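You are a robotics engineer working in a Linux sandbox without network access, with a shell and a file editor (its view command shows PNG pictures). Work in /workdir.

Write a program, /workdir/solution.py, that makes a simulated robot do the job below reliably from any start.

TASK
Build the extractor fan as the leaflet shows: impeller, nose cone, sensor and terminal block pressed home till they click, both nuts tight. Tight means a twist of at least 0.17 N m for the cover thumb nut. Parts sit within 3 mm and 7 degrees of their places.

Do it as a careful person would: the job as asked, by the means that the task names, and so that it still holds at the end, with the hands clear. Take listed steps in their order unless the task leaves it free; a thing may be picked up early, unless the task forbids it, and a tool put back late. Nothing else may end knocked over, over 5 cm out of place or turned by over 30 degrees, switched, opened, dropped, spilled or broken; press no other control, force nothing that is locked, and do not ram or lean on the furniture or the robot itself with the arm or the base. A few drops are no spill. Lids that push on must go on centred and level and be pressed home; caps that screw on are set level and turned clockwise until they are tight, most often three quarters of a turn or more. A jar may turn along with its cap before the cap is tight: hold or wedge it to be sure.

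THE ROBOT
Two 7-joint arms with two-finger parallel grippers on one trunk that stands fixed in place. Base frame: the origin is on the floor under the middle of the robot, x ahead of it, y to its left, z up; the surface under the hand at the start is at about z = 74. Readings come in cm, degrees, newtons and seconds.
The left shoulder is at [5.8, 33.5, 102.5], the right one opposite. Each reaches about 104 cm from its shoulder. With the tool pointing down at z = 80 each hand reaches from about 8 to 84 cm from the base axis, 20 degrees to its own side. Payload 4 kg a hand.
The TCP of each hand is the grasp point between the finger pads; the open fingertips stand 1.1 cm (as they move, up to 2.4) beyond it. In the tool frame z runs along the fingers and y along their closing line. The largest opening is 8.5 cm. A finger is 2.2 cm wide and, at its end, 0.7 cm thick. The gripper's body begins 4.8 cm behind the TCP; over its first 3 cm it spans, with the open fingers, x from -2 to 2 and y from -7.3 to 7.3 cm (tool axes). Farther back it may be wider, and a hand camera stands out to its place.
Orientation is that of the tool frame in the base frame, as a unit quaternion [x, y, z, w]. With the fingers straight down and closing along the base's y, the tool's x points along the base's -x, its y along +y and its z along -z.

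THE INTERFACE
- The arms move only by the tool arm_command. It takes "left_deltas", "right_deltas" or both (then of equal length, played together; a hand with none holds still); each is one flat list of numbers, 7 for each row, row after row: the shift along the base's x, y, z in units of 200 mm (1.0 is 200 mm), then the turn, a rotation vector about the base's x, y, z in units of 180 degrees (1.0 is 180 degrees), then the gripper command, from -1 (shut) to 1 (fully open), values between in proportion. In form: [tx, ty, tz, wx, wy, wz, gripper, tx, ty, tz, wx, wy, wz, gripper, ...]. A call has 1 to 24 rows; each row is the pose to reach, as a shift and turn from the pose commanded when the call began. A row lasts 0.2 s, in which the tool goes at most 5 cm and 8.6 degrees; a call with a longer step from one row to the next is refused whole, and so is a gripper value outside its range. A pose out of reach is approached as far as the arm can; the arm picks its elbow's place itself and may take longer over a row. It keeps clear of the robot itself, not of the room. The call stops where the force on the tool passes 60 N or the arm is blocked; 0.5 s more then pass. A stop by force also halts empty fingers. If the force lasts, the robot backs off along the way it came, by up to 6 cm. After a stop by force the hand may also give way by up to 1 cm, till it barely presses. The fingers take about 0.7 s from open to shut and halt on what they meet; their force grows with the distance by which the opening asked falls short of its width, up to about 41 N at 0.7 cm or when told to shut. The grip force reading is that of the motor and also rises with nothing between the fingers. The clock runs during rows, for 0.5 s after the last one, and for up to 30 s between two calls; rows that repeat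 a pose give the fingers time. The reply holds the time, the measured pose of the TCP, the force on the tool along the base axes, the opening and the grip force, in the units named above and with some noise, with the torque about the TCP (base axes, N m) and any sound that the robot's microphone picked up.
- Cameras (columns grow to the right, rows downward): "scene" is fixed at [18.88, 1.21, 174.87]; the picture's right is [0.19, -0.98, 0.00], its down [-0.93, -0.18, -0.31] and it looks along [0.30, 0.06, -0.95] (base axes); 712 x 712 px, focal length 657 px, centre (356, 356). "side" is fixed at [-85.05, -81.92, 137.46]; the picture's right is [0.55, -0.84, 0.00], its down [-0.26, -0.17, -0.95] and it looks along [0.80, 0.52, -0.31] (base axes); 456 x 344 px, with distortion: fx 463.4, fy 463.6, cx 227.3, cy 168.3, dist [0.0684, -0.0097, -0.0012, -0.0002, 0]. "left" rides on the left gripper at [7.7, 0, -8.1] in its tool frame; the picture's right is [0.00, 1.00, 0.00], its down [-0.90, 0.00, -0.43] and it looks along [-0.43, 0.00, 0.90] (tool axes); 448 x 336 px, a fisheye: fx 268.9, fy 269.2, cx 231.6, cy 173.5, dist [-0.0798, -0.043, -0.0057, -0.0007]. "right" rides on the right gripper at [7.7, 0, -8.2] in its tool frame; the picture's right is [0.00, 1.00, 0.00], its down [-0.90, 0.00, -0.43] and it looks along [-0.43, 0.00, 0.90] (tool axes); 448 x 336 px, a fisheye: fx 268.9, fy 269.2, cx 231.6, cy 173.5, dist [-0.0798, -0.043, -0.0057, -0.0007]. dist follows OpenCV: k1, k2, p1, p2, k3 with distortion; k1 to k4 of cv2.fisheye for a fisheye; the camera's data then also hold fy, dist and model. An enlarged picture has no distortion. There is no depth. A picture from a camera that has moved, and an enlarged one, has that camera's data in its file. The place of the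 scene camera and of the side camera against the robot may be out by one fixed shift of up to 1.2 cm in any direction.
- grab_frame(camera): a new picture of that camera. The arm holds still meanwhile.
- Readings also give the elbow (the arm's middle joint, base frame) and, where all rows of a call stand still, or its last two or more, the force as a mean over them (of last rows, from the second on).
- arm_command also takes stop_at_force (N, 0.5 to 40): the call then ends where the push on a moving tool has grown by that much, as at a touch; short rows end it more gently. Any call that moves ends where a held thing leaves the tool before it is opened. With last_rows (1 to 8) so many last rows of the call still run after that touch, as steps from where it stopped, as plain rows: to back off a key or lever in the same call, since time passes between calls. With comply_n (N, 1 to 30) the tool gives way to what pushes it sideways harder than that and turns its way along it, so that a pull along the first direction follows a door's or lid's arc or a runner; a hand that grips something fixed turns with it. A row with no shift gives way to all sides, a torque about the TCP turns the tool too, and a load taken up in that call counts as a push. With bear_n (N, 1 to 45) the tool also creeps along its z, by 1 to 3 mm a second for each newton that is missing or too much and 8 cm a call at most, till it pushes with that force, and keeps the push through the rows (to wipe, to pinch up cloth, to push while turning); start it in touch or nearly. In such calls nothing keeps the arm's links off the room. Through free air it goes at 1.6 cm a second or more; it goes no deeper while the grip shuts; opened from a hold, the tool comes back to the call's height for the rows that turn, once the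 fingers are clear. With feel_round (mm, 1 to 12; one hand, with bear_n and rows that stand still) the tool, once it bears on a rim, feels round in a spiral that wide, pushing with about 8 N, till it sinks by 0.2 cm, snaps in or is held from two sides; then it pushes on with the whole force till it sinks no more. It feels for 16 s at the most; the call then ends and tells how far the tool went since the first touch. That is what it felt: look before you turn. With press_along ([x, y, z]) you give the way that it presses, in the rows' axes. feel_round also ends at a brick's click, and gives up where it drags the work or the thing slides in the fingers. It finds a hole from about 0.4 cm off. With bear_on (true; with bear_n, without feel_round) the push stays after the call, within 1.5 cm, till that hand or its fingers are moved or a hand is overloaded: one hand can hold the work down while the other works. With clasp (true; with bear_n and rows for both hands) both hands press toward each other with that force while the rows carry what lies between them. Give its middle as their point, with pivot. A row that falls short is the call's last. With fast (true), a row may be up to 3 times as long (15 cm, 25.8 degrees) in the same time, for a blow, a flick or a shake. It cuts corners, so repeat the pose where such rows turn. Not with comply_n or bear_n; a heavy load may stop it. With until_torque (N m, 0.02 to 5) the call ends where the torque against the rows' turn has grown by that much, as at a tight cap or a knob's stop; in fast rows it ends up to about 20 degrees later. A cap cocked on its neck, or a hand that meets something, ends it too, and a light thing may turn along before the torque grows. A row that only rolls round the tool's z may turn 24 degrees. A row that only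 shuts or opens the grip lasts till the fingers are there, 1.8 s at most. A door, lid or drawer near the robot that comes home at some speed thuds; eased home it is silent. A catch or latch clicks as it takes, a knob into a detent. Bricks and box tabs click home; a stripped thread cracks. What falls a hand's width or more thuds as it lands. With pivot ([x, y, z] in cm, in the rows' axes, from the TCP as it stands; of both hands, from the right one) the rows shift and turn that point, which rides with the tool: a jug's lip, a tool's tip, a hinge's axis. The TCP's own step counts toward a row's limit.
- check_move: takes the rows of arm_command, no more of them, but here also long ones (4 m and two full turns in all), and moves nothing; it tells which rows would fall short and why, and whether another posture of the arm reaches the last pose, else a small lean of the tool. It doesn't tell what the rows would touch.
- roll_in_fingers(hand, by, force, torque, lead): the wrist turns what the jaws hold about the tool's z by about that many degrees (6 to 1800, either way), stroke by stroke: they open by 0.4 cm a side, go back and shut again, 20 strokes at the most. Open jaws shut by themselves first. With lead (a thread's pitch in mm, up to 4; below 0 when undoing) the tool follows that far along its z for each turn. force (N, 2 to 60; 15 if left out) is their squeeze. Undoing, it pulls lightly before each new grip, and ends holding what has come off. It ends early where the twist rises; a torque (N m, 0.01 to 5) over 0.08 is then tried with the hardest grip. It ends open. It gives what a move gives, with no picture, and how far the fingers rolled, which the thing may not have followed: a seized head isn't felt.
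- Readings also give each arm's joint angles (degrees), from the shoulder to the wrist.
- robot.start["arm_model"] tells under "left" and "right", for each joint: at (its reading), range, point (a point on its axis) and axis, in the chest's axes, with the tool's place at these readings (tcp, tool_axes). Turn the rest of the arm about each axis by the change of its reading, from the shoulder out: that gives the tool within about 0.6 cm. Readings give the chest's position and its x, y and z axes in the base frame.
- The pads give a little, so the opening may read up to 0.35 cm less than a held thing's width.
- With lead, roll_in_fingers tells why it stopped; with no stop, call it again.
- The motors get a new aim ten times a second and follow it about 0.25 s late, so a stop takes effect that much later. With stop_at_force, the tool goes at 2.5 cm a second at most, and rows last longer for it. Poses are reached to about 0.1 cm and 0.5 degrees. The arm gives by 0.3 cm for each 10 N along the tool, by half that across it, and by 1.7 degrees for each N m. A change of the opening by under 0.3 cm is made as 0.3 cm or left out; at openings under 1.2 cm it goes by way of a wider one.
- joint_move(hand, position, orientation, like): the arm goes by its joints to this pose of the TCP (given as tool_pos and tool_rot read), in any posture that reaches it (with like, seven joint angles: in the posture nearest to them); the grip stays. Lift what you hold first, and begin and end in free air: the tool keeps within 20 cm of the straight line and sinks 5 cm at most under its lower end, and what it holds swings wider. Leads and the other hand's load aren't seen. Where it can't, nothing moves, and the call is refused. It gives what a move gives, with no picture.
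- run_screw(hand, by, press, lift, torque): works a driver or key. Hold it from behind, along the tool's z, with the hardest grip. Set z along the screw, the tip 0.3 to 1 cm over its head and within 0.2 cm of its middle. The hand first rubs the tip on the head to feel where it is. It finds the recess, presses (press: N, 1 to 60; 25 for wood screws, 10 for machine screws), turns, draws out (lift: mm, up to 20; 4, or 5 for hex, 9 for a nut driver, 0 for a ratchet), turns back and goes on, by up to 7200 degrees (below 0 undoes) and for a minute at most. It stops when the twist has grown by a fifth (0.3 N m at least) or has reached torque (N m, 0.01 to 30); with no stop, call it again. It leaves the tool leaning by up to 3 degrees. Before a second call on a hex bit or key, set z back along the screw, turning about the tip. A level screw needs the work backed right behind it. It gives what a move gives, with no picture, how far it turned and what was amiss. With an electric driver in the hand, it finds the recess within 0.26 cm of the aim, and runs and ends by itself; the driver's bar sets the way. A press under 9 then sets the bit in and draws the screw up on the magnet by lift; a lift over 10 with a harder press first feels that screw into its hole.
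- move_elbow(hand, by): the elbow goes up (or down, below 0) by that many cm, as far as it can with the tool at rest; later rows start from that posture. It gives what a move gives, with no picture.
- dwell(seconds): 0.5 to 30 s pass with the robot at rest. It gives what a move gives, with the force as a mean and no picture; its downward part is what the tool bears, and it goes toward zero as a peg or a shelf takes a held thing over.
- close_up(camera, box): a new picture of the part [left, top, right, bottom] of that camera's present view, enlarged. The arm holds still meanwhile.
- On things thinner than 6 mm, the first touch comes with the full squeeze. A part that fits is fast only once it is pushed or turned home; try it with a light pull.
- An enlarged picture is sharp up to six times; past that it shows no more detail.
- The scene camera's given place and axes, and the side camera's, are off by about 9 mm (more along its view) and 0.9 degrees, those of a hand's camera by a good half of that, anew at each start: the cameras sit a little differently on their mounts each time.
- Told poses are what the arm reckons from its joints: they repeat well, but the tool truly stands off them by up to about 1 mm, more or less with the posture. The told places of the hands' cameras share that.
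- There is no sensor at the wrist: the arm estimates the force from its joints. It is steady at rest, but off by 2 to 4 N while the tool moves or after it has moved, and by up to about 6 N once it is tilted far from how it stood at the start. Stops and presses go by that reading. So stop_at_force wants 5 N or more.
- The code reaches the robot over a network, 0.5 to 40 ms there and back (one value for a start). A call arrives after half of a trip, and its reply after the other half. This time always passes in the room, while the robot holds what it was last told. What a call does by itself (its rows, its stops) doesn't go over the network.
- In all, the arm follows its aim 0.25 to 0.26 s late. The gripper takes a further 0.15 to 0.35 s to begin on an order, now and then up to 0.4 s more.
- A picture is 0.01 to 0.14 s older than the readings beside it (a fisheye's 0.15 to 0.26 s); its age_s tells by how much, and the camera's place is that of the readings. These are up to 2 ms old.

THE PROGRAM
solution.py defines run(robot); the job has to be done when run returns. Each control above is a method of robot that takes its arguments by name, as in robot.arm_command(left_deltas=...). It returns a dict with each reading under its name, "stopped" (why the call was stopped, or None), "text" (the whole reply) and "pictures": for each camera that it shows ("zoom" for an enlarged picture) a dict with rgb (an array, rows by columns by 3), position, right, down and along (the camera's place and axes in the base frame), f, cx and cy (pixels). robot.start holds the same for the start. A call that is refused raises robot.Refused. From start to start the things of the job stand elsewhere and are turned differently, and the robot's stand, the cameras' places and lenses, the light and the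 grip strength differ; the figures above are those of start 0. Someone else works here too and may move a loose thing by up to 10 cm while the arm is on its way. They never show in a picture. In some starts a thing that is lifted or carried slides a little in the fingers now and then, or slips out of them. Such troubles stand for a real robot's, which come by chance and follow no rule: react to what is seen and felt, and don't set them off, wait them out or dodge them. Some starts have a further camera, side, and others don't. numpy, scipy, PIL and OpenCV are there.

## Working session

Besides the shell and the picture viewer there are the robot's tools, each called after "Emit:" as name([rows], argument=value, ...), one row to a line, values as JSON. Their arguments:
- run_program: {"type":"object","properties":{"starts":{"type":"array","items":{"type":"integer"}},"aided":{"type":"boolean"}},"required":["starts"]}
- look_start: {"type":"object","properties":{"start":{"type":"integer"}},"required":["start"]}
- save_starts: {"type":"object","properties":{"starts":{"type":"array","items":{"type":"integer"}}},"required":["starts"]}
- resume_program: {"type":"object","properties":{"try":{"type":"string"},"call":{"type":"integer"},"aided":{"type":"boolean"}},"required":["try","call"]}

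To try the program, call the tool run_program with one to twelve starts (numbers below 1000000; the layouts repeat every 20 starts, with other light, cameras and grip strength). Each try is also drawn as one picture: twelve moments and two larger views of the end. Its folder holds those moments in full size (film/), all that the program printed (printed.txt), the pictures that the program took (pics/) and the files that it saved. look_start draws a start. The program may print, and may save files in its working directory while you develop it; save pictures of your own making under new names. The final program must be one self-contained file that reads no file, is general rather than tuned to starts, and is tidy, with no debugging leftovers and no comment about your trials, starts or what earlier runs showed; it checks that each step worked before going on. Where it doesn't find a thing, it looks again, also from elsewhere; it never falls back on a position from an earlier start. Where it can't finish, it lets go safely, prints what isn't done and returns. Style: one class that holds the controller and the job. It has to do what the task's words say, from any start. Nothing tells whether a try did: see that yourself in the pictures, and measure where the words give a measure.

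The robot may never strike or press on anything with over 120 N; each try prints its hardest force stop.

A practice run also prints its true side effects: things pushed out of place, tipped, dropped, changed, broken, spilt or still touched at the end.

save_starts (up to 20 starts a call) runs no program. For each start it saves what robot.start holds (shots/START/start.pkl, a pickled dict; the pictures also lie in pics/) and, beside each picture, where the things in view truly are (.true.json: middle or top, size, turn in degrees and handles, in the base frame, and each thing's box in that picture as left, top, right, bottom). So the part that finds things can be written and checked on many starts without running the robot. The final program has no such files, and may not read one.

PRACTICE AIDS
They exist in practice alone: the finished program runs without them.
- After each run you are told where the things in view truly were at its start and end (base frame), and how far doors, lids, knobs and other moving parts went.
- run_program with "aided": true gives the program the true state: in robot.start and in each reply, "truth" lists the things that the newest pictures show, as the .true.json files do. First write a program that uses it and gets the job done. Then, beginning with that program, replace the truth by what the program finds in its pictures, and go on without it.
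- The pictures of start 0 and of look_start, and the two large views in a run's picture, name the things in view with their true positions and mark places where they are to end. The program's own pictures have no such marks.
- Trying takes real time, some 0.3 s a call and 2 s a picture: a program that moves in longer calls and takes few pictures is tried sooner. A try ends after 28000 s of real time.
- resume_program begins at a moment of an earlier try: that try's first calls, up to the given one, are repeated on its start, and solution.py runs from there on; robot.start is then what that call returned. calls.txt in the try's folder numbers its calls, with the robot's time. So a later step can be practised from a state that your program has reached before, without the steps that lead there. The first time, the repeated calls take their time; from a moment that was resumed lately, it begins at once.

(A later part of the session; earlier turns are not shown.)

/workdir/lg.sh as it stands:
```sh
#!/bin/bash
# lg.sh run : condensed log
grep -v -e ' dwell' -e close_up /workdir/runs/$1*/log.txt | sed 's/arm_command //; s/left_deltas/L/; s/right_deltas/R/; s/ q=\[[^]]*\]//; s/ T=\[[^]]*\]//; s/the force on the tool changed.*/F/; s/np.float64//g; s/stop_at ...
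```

```bash
cd /workdir && ./lg.sh 018_start5 | cut -c1-260 | tail -14; echo; ./lg.sh 018_start3 | grep -e '^#' -e roll -e heard| cut -c1-200 | tail -n +24
```

```text
236 {L: 11} t=388.2 pos=[43.73, 7.45, 80.27] F=[-6.9, 6.6, 31.2] w=0.0 g=30.8 || heard: snap
237 {L: 4} t=389.6 pos=[43.69, 7.46, 81.86] F=[-1.2, 3.0, -1.4] w=0.0 g=32.6
238 {L: 1} t=391.3 pos=[43.68, 7.48, 81.87] F=[-0.8, 3.0, -1.4] w=8.51 g=0.0
# fit[standing_proud] sensor 0.88 [ 0.03 -0.03 -0.05] [0.5 1.1 1.4] | err[-0.08 -0.07 -0.03] yaw=87.0 tilt=0 foot=74.5
# MARK install terminal block 241 t 393.40 cpu 58.17
242 {L: 15} t=397.0 pos=[57.09, 27.65, 82.29] F=[-1.4, 2.1, -1.0] w=8.51 g=0.1
# fit[find_top] terminal block 1.00 [ 0.05 -0.04  0.  ] [-0.  -0.   0.4] | err[-0.01 -0.08  0.02] yaw=-67.0 tilt=90 foot=74.4
# marks 0.00
245 {L: 24} t=400.9 pos=[56.22, 29.77, 82.34] F=[-0.9, 0.2, -2.1] w=8.51 g=0.1
246 REFUSED row 1 steps farther than a row can; nothing moved
!! row 1 steps farther than a row can; nothing moved
247 {L: 14} t=404.4 pos=[38.03, 42.03, 106.03] F=[-1.6, -0.7, -2.0] w=8.51 g=0.0
!! Not done: terminal block, cover, first nut, second nut
# END t 404.40 cpu 58.41

# fit[spot] terminal block 0.66 [-0.06  0.06 -0.  ] [-0.  -0.  -0.3] | err[0.11 0.04 0.01] yaw=5.0 tilt=90 foot=74.4
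# scan[spot] capacitor [1.2  0.83 0.43] | err[0.08 0.17 0.03] yaw=-31.0 tilt=0 foot=74.4
# fit[spot] capacitor 0.62 [-0.06 -0.04  0.  ] [-0.   0.  -6.8] | err[0.02 0.13 0.03] yaw=-31.0 tilt=0 foot=74.4
# scan[spot] sensor [1.73 1.15 1.11] | err[-0.02  0.07  0.01] yaw=-97.0 tilt=90 foot=74.4
# fit[spot] sensor 1.00 [0.02 0.01 0.  ] [ 0.  -0.   0.1] | err[-0.01  0.08  0.01] yaw=-97.0 tilt=90 foot=74.4
# scan[spot] nose cone [0.95 0.81 0.39] | err[0.08 0.07 0.08] yaw=147.0 tilt=0 foot=74.4
# fit[spot] nose cone 0.94 [-0.05 -0.01  0.  ] [-0.  -0.   5.6] | err[0.02 0.06 0.08] yaw=147.0 tilt=0 foot=74.4
# MARK install motor 59 t 125.80 cpu 49.61
# choose pick left motor upright_grasps 1.22 open 5.20 hd -7 lean 0 [43. 34. 35.]
# scan[inspect] motor [0.71] | err[-0.06 -0.02  0.03] yaw=-93.0 tilt=0 foot=74.4
# fit[inspect] motor 0.84 [-0.08  0.04 -0.  ] [ 0.  -0.   0.3] | err[0.06 0.02 0.03] yaw=-93.0 tilt=0 foot=74.4
# fit[pick] motor 0.88 [ 0.02 -0.01 -0.  ] [-0. -0.  0.] | err[0.09 0.04 0.03] yaw=-93.0 tilt=0 foot=74.4
# MARK insert 69 t 138.90 cpu 50.24
# fit[check_load] motor 0.83 [ 0.   -0.01  0.  ] [-0.   0.1 -0. ] | err[0.04 0.13 0.04] yaw=-175.0 tilt=0 foot=79.7
# fit[check_load] motor 0.84 [-0.01 -0.01  0.02] [ 0.   0.2 -0. ] | err[0.04 0.14 0.02] yaw=-175.0 tilt=0 foot=79.7
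# fit[check_plate] plate 0.78 [0.02 0.02 0.  ] [-0.  -0.   0.1] | err[0.07 0.1  0.08] yaw=-89.0 tilt=0 foot=74.0
# fit[standing_proud] motor 0.86 [-0.02 -0.01  0.  ] [-0.2 -0.2  0. ] | err[0.06 0.09 0.07] yaw=-175.0 tilt=0 foot=74.5
# MARK install impeller 81 t 154.40 cpu 50.68
# choose pick left impeller upright_grasps 0.50 open 4.18 hd -85 lean 0 [ 46.  38. -57.]
# scan[inspect] impeller [1.26] | err[0.08 0.04 0.05] yaw=-170.0 tilt=0 foot=74.4
# fit[inspect] impeller 0.93 [0.02 0.02 0.  ] [ 0.   0.  -0.1] | err[0.1  0.06 0.06] yaw=-170.0 tilt=0 foot=74.4
# fit[pick] impeller 0.88 [-0.01  0.04 -0.  ] [ 0. -0. -0.] | err[ 0.1   0.1  -0.05] yaw=-170.0 tilt=0 foot=74.4
# MARK insert 91 t 167.40 cpu 51.42
# fit[check_load] impeller 0.86 [ 0.01 -0.   -0.  ] [0. 0. 0.] | err[0.05 0.01 0.02] yaw=171.0 tilt=0 foot=79.6
# fit[check_load] impeller 0.86 [ 0.02 -0.   -0.01] [0.1 0.  0. ] | err[0.05 0.   0.03] yaw=171.0 tilt=0 foot=79.6
# fit[check_plate] plate 0.83 [-0.04 -0.02 -0.  ] [-0.  -0.  -0.1] | err[0.03 0.08 0.08] yaw=-89.0 tilt=0 foot=74.0
101 {L: 12, sf: 40} t=185.5 pos=[53.28, -2.92, 80.57] F=[-12.0, 15.0, 52.1] w=2.76 g=43.0 || heard: snap
# fit[standing_proud] impeller 0.82 [-0.    0.    0.05] [ 0.1 -0.2  0.2] | err[ 0.03  0.08 -0.  ] yaw=171.0 tilt=0 foot=77.1
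# MARK install nose cone 106 t 191.40 cpu 51.89
# choose pick left nose cone upright_grasps 0.71 open 3.60 hd -39 lean 0 [52. 44. -6.]
# scan[inspect] nose cone [0.52] | err[ 0.02 -0.04  0.08] yaw=147.0 tilt=0 foot=74.4
# fit[inspect] nose cone 0.92 [-0.01 -0.02 -0.  ] [ 0.   0.  -1.1] | err[0.02 0.04 0.08] yaw=147.0 tilt=0 foot=74.4
# fit[pick] nose cone 0.85 [-0.   -0.01 -0.  ] [0. 0. 0.] | err[ 0.08  0.09 -0.02] yaw=147.0 tilt=0 foot=74.4
# MARK insert 116 t 203.40 cpu 52.60
# fit[check_load] nose cone 0.94 [0. 0. 0.] [ 0. -0. -0.] | err[0.04 0.09 0.06] yaw=-156.0 tilt=0 foot=81.0
# fit[check_load] nose cone 0.95 [ 0.45  0.02 -0.39] [  0.1 -28.7   1.1] | err[0.47 0.2  0.45] yaw=-156.0 tilt=0 foot=81.0
# fit[check_plate] plate 0.76 [ 0.03 -0.02 -0.  ] [-0. -0. -0.] | err[0.07 0.05 0.08] yaw=-89.0 tilt=0 foot=74.0
124 {L: 12, sf: 20} t=214.2 pos=[53.25, -2.8, 81.73] F=[1.1, 3.1, 0.9] w=2.16 g=42.7 || heard: snap stopped in row 10 (left hand): F
# fit[standing_proud] nose cone 0.97 [0.01 0.02 0.14] [-0.5  0.6  0. ] | err[0.07 0.07 0.03] yaw=-156.0 tilt=0 foot=79.2
# MARK install timer board 129 t 218.50 cpu 53.01
# choose pick left timer board upright_grasps 1.29 open 6.40 hd -93 lean 0 [ 59.  56. -66.]
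# scan[inspect] timer board [1.44] | err[0.05 0.11 0.03] yaw=-93.0 tilt=0 foot=74.4
# fit[inspect] timer board 0.91 [-0.02 -0.03 -0.01] [ 0.1 -0.   0.3] | err[0.03 0.08 0.02] yaw=-93.0 tilt=0 foot=74.4
# fit[pick] timer board 0.89 [ 0.    0.05 -0.01] [ 0.   0.  -0.1] | err[0.02 0.13 0.02] yaw=-93.0 tilt=0 foot=74.4
# MARK insert 139 t 231.90 cpu 53.37
# fit[check_load] timer board 0.78 [0.03 0.01 0.01] [-0.  -0.1  0.1] | err[0.07 0.15 0.  ] yaw=-89.0 tilt=0 foot=79.7
# fit[check_load] timer board 0.89 [-0.02  0.01  0.08] [0.3 0.1 0.3] | err[ 0.06  0.19 -0.07] yaw=-89.0 tilt=0 foot=79.7
# fit[check_plate] plate 0.79 [-0.03  0.01  0.  ] [-0.  -0.   0.1] | err[0.04 0.07 0.08] yaw=-89.0 tilt=0 foot=74.0
# fit[standing_proud] timer board 0.99 [ 0.02  0.03 -0.11] [-0.8  0.1  0.6] | err[ 0.07  0.13 -0.08] yaw=-89.0 tilt=0 foot=74.5
# MARK install capacitor 151 t 248.10 cpu 53.76
# choose pick left capacitor upright_grasps 0.70 open 3.20 hd -97 lean 0 [ 61.  58. -77.]
# scan[inspect] capacitor [1.4] | err[0.02 0.13 0.03] yaw=-31.0 tilt=0 foot=74.4
# fit[inspect] capacitor 1.00 [-0.02 -0.   -0.  ] [ 0.  -0.   0.4] | err[0.   0.13 0.03] yaw=-31.0 tilt=0 foot=74.4
# fit[pick] capacitor 0.79 [-0.01 -0.   -0.  ] [-0.  -0.1 -0. ] | err[-0.03  0.13  0.03] yaw=-31.0 tilt=1 foot=74.4
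# MARK insert 161 t 261.30 cpu 54.48
# fit[check_load] capacitor 0.83 [-0.   -0.01  0.  ] [0.4 0.1 0. ] | err[-0.02  0.1  -0.01] yaw=6.0 tilt=1 foot=79.7
# fit[check_load] capacitor 0.86 [-0.04 -0.01  0.07] [ 0.5  0.5 -0.1] | err[-0.04  0.13 -0.08] yaw=6.0 tilt=1 foot=79.7
# fit[check_plate] plate 0.90 [ 0.03 -0.   -0.01] [-0.  -0.  -0.1] | err[0.07 0.06 0.07] yaw=-89.0 tilt=0 foot=74.0
# fit[standing_proud] capacitor 0.93 [ 0.01  0.01 -0.01] [-0.2 -0.1  0. ] | err[0.08 0.09 0.  ] yaw=6.0 tilt=0 foot=74.5
# MARK install sensor 173 t 277.00 cpu 54.90
# fit[find_top] sensor 0.83 [ 0.05 -0.04  0.  ] [-0.   0.  -0.1] | err[0.04 0.04 0.01] yaw=13.0 tilt=90 foot=74.4
# marks 0.00
# fit[find_top] sensor 0.98 [0.06 0.02 0.  ] [-0.   0.  -0.5] | err[0.05 0.1  0.01] yaw=13.0 tilt=90 foot=74.4
# marks 0.27
# choose stand_up left sensor slanted_grasps 0.47 open 3.36 hd -158 lean -30 [ 45.  28. -67.]
# choose pick left sensor slanted_grasps 0.47 open 3.36 hd -158 lean -30 [ 45.  28. -67.]
# scan[inspect] sensor [1.67] | err[0.05 0.1  0.01] yaw=13.0 tilt=90 foot=74.4
# fit[inspect] sensor 0.98 [0.04 0.04 0.  ] [-0.   0.  -0.3] | err[0.09 0.14 0.02] yaw=13.0 tilt=90 foot=74.4
# fit[pick] sensor 0.80 [-0.03  0.03  0.  ] [-0.  -0.   0.5] | err[0.07 0.17 0.02] yaw=113.0 tilt=90 foot=74.4
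# choose pick left sensor upright_grasps 1.06 open 3.40 hd -90 lean 0 [ 60.  57. -77.]
# scan[inspect] sensor [1.66] | err[-0.02  0.2   0.02] yaw=90.0 tilt=0 foot=74.4
# fit[inspect] sensor 0.95 [0.05 0.01 0.  ] [ 0.  -0.   0.8] | err[0.03 0.12 0.02] yaw=90.0 tilt=0 foot=74.4
# fit[pick] sensor 0.70 [ 0.01  0.05 -0.  ] [0.  0.  0.8] | err[0.06 0.17 0.02] yaw=91.0 tilt=0 foot=74.4
# MARK insert 203 t 321.90 cpu 56.00
# fit[check_load] sensor 0.75 [0.   0.01 0.  ] [-0.2 -0.1  0.4] | err[0.01 0.08 0.02] yaw=91.0 tilt=0 foot=79.7
# fit[check_load] sensor 0.89 [-0.24  0.02  0.38] [-0.4  2.1 -0. ] | err[ 0.01  0.33 -0.35] yaw=91.0 tilt=0 foot=79.7
# fit[check_plate] plate 0.84 [ 0.02  0.02 -0.  ] [-0.  0.  0.] | err[0.08 0.08 0.08] yaw=-89.0 tilt=0 foot=74.0
# fit[standing_proud] sensor 0.80 [ 0.01 -0.02  0.1 ] [0.2 0.6 2.4] | err[-0.01  0.17  0.02] yaw=91.0 tilt=0 foot=74.6
220 {L: 11} t=353.1 pos=[53.83, 3.57, 80.29] F=[-3.4, 6.0, 25.4] w=0.0 g=32.7 || heard: snap
# fit[standing_proud] sensor 0.80 [ 0.03 -0.03 -0.05] [0.4 1.1 1.3] | err[ 0.01  0.16 -0.03] yaw=91.0 tilt=0 foot=74.5
# MARK install terminal block 225 t 358.20 cpu 56.42
# fit[find_top] terminal block 0.97 [-0.01 -0.01  0.  ] [-0.  -0.  -0.2] | err[0.1  0.03 0.01] yaw=5.0 tilt=90 foot=74.4
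# marks 0.00
# fit[find_top] terminal block 1.00 [-0.05  0.02  0.01] [0.  0.  0.4] | err[0.06 0.06 0.01] yaw=5.0 tilt=90 foot=74.4
# marks 0.53
# choose stand_up left terminal block slanted_grasps 6.79 open 4.36 hd -84 lean -30 [ 70.  92. -47.]
# choose pick left terminal block flat_grasps 1.26 open 4.36 hd -84 lean 0 [ 62.  58. -57.]
# scan[inspect] terminal block [1.56] | err[0.06 0.06 0.01] yaw=5.0 tilt=90 foot=74.4
# fit[inspect] terminal block 1.00 [-0.01 -0.01  0.01] [ 0.  -0.  -0.3] | err[0.06 0.04 0.02] yaw=5.0 tilt=90 foot=74.4
# fit[pick] terminal block 0.91 [0. 0. 0.] [ 0.   0.  -0.6] | err[0.08 0.04 0.02] yaw=5.0 tilt=90 foot=74.4
# choose pick left terminal block slanted_grasps 0.35 open 4.36 hd -90 lean -30 [ 55.  67. -33.]
# scan[inspect] terminal block [1.77] | err[0.02 0.08 0.02] yaw=0.0 tilt=90 foot=74.4
# fit[inspect] terminal block 0.80 [ 0.04 -0.01 -0.  ] [ 0.  -0.   0.5] | err[0.06 0.08 0.02] yaw=0.0 tilt=90 foot=74.4
# fit[pick] terminal block 0.83 [-0.02  0.06 -0.  ] [-0.1 -0.  -0.1] | err[0.03 0.13 0.01] yaw=0.0 tilt=90 foot=74.4
# choose pick left terminal block upright_grasps 0.82 open 4.40 hd -90 lean 0 [ 56.  51. -71.]
# scan[inspect] terminal block [1.76] | err[0.04 0.1  0.02] yaw=0.0 tilt=0 foot=74.4
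# fit[inspect] terminal block 0.97 [-0.    0.02  0.  ] [ 0.  -0.   0.2] | err[0.03 0.12 0.02] yaw=0.0 tilt=0 foot=74.4
# fit[pick] terminal block 0.76 [-0.03 -0.   -0.  ] [ 0.  -0.  -0.2] | err[0.01 0.11 0.02] yaw=0.0 tilt=0 foot=74.4
# MARK insert 269 t 426.10 cpu 59.87
# fit[check_load] terminal block 0.71 [ 0.01 -0.01  0.  ] [ 0.2 -0.1 -0.1] | err[0.12 0.03 0.08] yaw=91.0 tilt=0 foot=79.6
# fit[check_load] terminal block 0.91 [-0.21 -0.06  0.35] [-0.2  2.3 -0.3] | err[-0.11  0.07 -0.26] yaw=91.0 tilt=0 foot=79.6
# fit[check_plate] plate 0.73 [ 0.06 -0.06  0.  ] [-0.   0.  -0.1] | err[0.04 0.12 0.08] yaw=-89.0 tilt=0 foot=74.0
# fit[standing_proud] terminal block 0.78 [-0.04 -0.05 -0.03] [ 1.2 -1.5 -1.4] | err[-0.05  0.07 -0.1 ] yaw=90.0 tilt=0 foot=74.6
# fit[standing_proud] terminal block 0.93 [-0.01 -0.03  0.02] [ 1.  -1.1 -1.1] | err[-0.02  0.09 -0.06] yaw=90.0 tilt=0 foot=74.6
# MARK install cover 291 t 462.60 cpu 60.33
# choose pick right cover upright_grasps 0.49 open 4.80 hd 5 lean 0 [55. 54. -9.]
# scan[inspect] cover [0.71] | err[ 0.03 -0.17 -0.1 ] yaw=-85.0 tilt=0 foot=74.4
# fit[inspect] cover 0.96 [-0.  0.  0.] [-0.  0.  0.] | err[ 0.03 -0.16 -0.09] yaw=-85.0 tilt=0 foot=74.4
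# fit[pick] cover 0.96 [ 0.06 -0.    0.  ] [-0.  0. -0.] | err[ 0.09 -0.17 -0.09] yaw=-85.0 tilt=0 foot=74.4
# MARK insert 302 t 481.10 cpu 61.75
# fit[check_load] cover 0.96 [-0.  0. -0.] [-0.  -0.1 -0. ] | err[ 0.08 -0.15 -0.07] yaw=-89.0 tilt=0 foot=83.9
# fit[check_load] cover 0.96 [-0.01  0.    0.  ] [-0.  -0.2 -0. ] | err[ 0.07 -0.15 -0.08] yaw=-89.0 tilt=0 foot=83.9
# fit[check_plate] plate 0.76 [ 0.05 -0.28 -0.01] [ 0.  -0.  -0.1] | err[-0.01 -0.15 -0.  ] yaw=-89.0 tilt=0 foot=74.0
# fit[standing_proud] cover 0.96 [0.01 0.03 0.06] [-0.3  0.2  0.1] | err[ 0.   -0.12 -0.04] yaw=-89.0 tilt=0 foot=74.5
# MARK install first nut 314 t 500.70 cpu 62.36
# choose pick right first nut upright_grasps 0.58 open 3.90 hd 0 lean 0 [ 41.  32. -24.]
# scan[inspect] first nut [0.64] | err[ 0.03 -0.11 -0.07] yaw=123.0 tilt=0 foot=74.4
# fit[inspect] first nut 0.86 [ 0.06  0.03 -0.  ] [-0.   0.  -0.9] | err[-0.   -0.08 -0.07] yaw=123.0 tilt=0 foot=74.4
# fit[pick] first nut 0.72 [-0.03  0.    0.  ] [ 0.  0. -0.] | err[-0.03 -0.13 -0.07] yaw=123.0 tilt=0 foot=74.4
# MARK insert 324 t 513.10 cpu 62.98
# fit[check_load] first nut 0.60 [0.   0.01 0.  ] [-0.1 -0.   0. ] | err[-0.02 -0.14 -0.03] yaw=140.0 tilt=0 foot=83.5
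# fit[check_load] first nut 0.66 [-0.1  -0.    0.18] [ 0.   0.7 -0. ] | err[-0.11 -0.16 -0.21] yaw=140.0 tilt=0 foot=83.5
# fit[check_plate] cover 1.00 [0.   0.04 0.02] [-0.  0.  0.] | err[-0.   -0.11 -0.08] yaw=-89.0 tilt=0 foot=74.5
# fit[standing_proud] first nut 0.89 [ 0.01 -0.04  0.26] [1.2 0.2 0. ] | err[-0.01 -0.14 -0.09] yaw=140.0 tilt=0 foot=81.9
# MARK screw 336 t 525.90 cpu 63.36
# fit[check_plate] cover 0.99 [ 0.04 -0.03  0.01] [-0.  0. -0.] | err[ 0.03 -0.14 -0.09] yaw=-89.0 tilt=0 foot=74.5
# fit[standing_proud] first nut 0.71 [0.01 0.01 0.31] [-0.9  0.  -0.1] | err[ 0.02 -0.11 -0.06] yaw=140.0 tilt=0 foot=81.9
343 roll_in_fingers {hand: right, by: 900, force: 20, torque: 0.08, lead: 1.0} t=596.4 pos=[47.02, -9.47, 85.27] F=[-1.1, -0.1, 2.3] w=3.65 g=0.0 || fingers rolled: 900.0 strokes: 6
# fit[check_plate] cover 0.98 [-0.02  0.    0.01] [-0.  0. -0.] | err[ 0.01 -0.14 -0.09] yaw=-89.0 tilt=0 foot=74.5
# fit[standing_proud] first nut 0.71 [0.01 0.01 0.07] [-0.8  0.1 -0. ] | err[ 0.11 -0.11  0.  ] yaw=-40.0 tilt=0 foot=81.6
353 roll_in_fingers {hand: right, by: 900, force: 20, torque: 0.08, lead: 1.0} t=673.0 pos=[47.01, -9.45, 85.05] F=[-0.8, -0.4, -2.8] w=3.65 g=0.1 || fingers rolled: 900.0 strokes: 6
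# fit[check_plate] cover 0.98 [-0.01  0.02  0.  ] [-0.  -0.  -0.1] | err[-0.   -0.12 -0.09] yaw=-89.0 tilt=0 foot=74.5
# fit[standing_proud] first nut 0.75 [ 0.    0.01 -0.2 ] [-0.6  0.5 -0.1] | err[ 0.08 -0.09 -0.07] yaw=139.0 tilt=0 foot=81.4
363 roll_in_fingers {hand: right, by: 900, force: 20, torque: 0.08, lead: 1.0} t=715.6 pos=[47.01, -9.46, 84.76] F=[1.1, -0.3, 0.3] w=3.6 g=0.1 || fingers rolled: 279.0 strokes: 4 stopped: the twist a
# fit[check_plate] cover 0.98 [-0.02 -0.02  0.01] [-0.  0. -0.] | err[ 0.07 -0.14 -0.08] yaw=-89.0 tilt=0 foot=74.5
# fit[standing_proud] first nut 0.79 [-0.   -0.   -0.31] [-0.1  0.6  1.6] | err[ 0.04 -0.01 -0.06] yaw=-152.0 tilt=0 foot=81.3
372 roll_in_fingers {hand: right, by: 60, force: 40, torque: 0.3, lead: 1.0} t=737.6 pos=[47.01, -9.4, 84.82] F=[-0.9, 0.0, 0.0] w=3.72 g=0.2 || fingers rolled: 11.0 strokes: 2 stopped: the twist at t
# nut end | err[ 0.05 -0.11 -0.16] yaw=-177.0 tilt=0 foot=81.3 | err[ 0.07 -0.14 -0.08] yaw=-89.0 tilt=0 foot=74.5
# MARK install second nut 377 t 742.00 cpu 64.42
# choose pick right second nut upright_grasps 1.71 open 3.90 hd 90 lean 0 [37. 28. 53.]
# scan[inspect] second nut [0.58] | err[ 0.1  -0.03 -0.07] yaw=116.0 tilt=4 foot=74.3
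# fit[inspect] second nut 0.69 [-0.03  0.04 -0.  ] [-0.   0.   0.6] | err[ 0.07 -0.1  -0.07] yaw=116.0 tilt=4 foot=74.3
# fit[pick] second nut 0.69 [-0.01 -0.07 -0.  ] [-0. -0.  0.] | err[ 0.02 -0.17 -0.17] yaw=115.0 tilt=1 foot=74.5
# MARK insert 387 t 753.20 cpu 65.12
# fit[check_load] second nut 0.59 [-0.02  0.01  0.  ] [-0.1 -0.1  0. ] | err[-0.05 -0.09 -0.25] yaw=-34.0 tilt=1 foot=83.7
# fit[check_load] second nut 0.75 [ 0.03  0.01 -0.13] [-0.1 -4.2 -0.1] | err[-0.03 -0.13 -0.12] yaw=-34.0 tilt=1 foot=83.7
# fit[check_plate] cover 0.99 [-0.06 -0.06  0.  ] [ 0.  -0.  -0.1] | err[ 0.01 -0.2  -0.09] yaw=-89.0 tilt=0 foot=74.5
# fit[standing_proud] second nut 0.62 [ 0.02 -0.02  0.38] [1.6 0.5 0.1] | err[ 0.07 -0.17  0.02] yaw=-35.0 tilt=0 foot=81.9
# MARK screw 400 t 770.40 cpu 65.64
# fit[check_plate] cover 0.93 [0.04 0.2  0.01] [ 0.  -0.   0.4] | err[ 0.05 -0.   -0.01] yaw=-89.0 tilt=0 foot=74.5
# fit[standing_proud] second nut 0.89 [0.01 0.   0.27] [-0. -0.  0.] | err[ 0.05  0.1  -0.01] yaw=-35.0 tilt=0 foot=81.9
408 roll_in_fingers {hand: left, by: 900, force: 20, torque: 0.08, lead: 1.0} t=848.6 pos=[59.66, 3.51, 85.11] F=[2.1, 1.0, 2.6] w=3.72 g=0.0 || fingers rolled: 900.0 strokes: 6
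# fit[check_plate] cover 0.93 [ 0.02 -0.01  0.01] [0.  0.  0.1] | err[ 0.07 -0.02 -0.01] yaw=-89.0 tilt=0 foot=74.5
# fit[standing_proud] second nut 0.83 [ 0.02 -0.01  0.01] [0.  0.1 0.2] | err[0.08 0.09 0.03] yaw=145.0 tilt=0 foot=81.6
418 roll_in_fingers {hand: left, by: 900, force: 20, torque: 0.08, lead: 1.0} t=925.4 pos=[59.63, 3.56, 84.92] F=[0.8, 1.5, 1.8] w=3.72 g=0.0 || fingers rolled: 900.0 strokes: 6
# fit[check_plate] cover 0.92 [0.05 0.04 0.01] [ 0. -0. -0.] | err[ 0.02  0.02 -0.01] yaw=-89.0 tilt=0 foot=74.5
# fit[standing_proud] second nut 0.87 [ 0.   -0.01 -0.23] [ 0.2 -0.1  0. ] | err[ 0.01  0.12 -0.01] yaw=-34.0 tilt=0 foot=81.4
428 roll_in_fingers {hand: left, by: 900, force: 20, torque: 0.08, lead: 1.0} t=968.5 pos=[59.67, 3.55, 84.75] F=[1.5, 2.2, 1.3] w=3.72 g=0.2 || fingers rolled: 269.0 strokes: 4 stopped: the twist at 
# fit[check_plate] cover 0.93 [ 0.01 -0.    0.01] [ 0.  -0.   0.1] | err[ 0.03  0.02 -0.01] yaw=-89.0 tilt=0 foot=74.5
# fit[standing_proud] second nut 0.85 [ 0.01 -0.01 -0.31] [ 0.2  0.  -0. ] | err[0.02 0.02 0.01] yaw=33.0 tilt=0 foot=81.3
437 roll_in_fingers {hand: left, by: 60, force: 40, torque: 0.3, lead: 1.0} t=990.0 pos=[59.7, 3.55, 84.74] F=[0.8, 2.5, 0.4] w=3.72 g=0.1 || fingers rolled: 11.0 strokes: 2 stopped: the twist at the 
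# nut end | err[ 0.01  0.04 -0.08] yaw=12.0 tilt=0 foot=81.3 | err[ 0.03  0.02 -0.01] yaw=-89.0 tilt=0 foot=74.5
# END t 998.10 cpu 66.91
```

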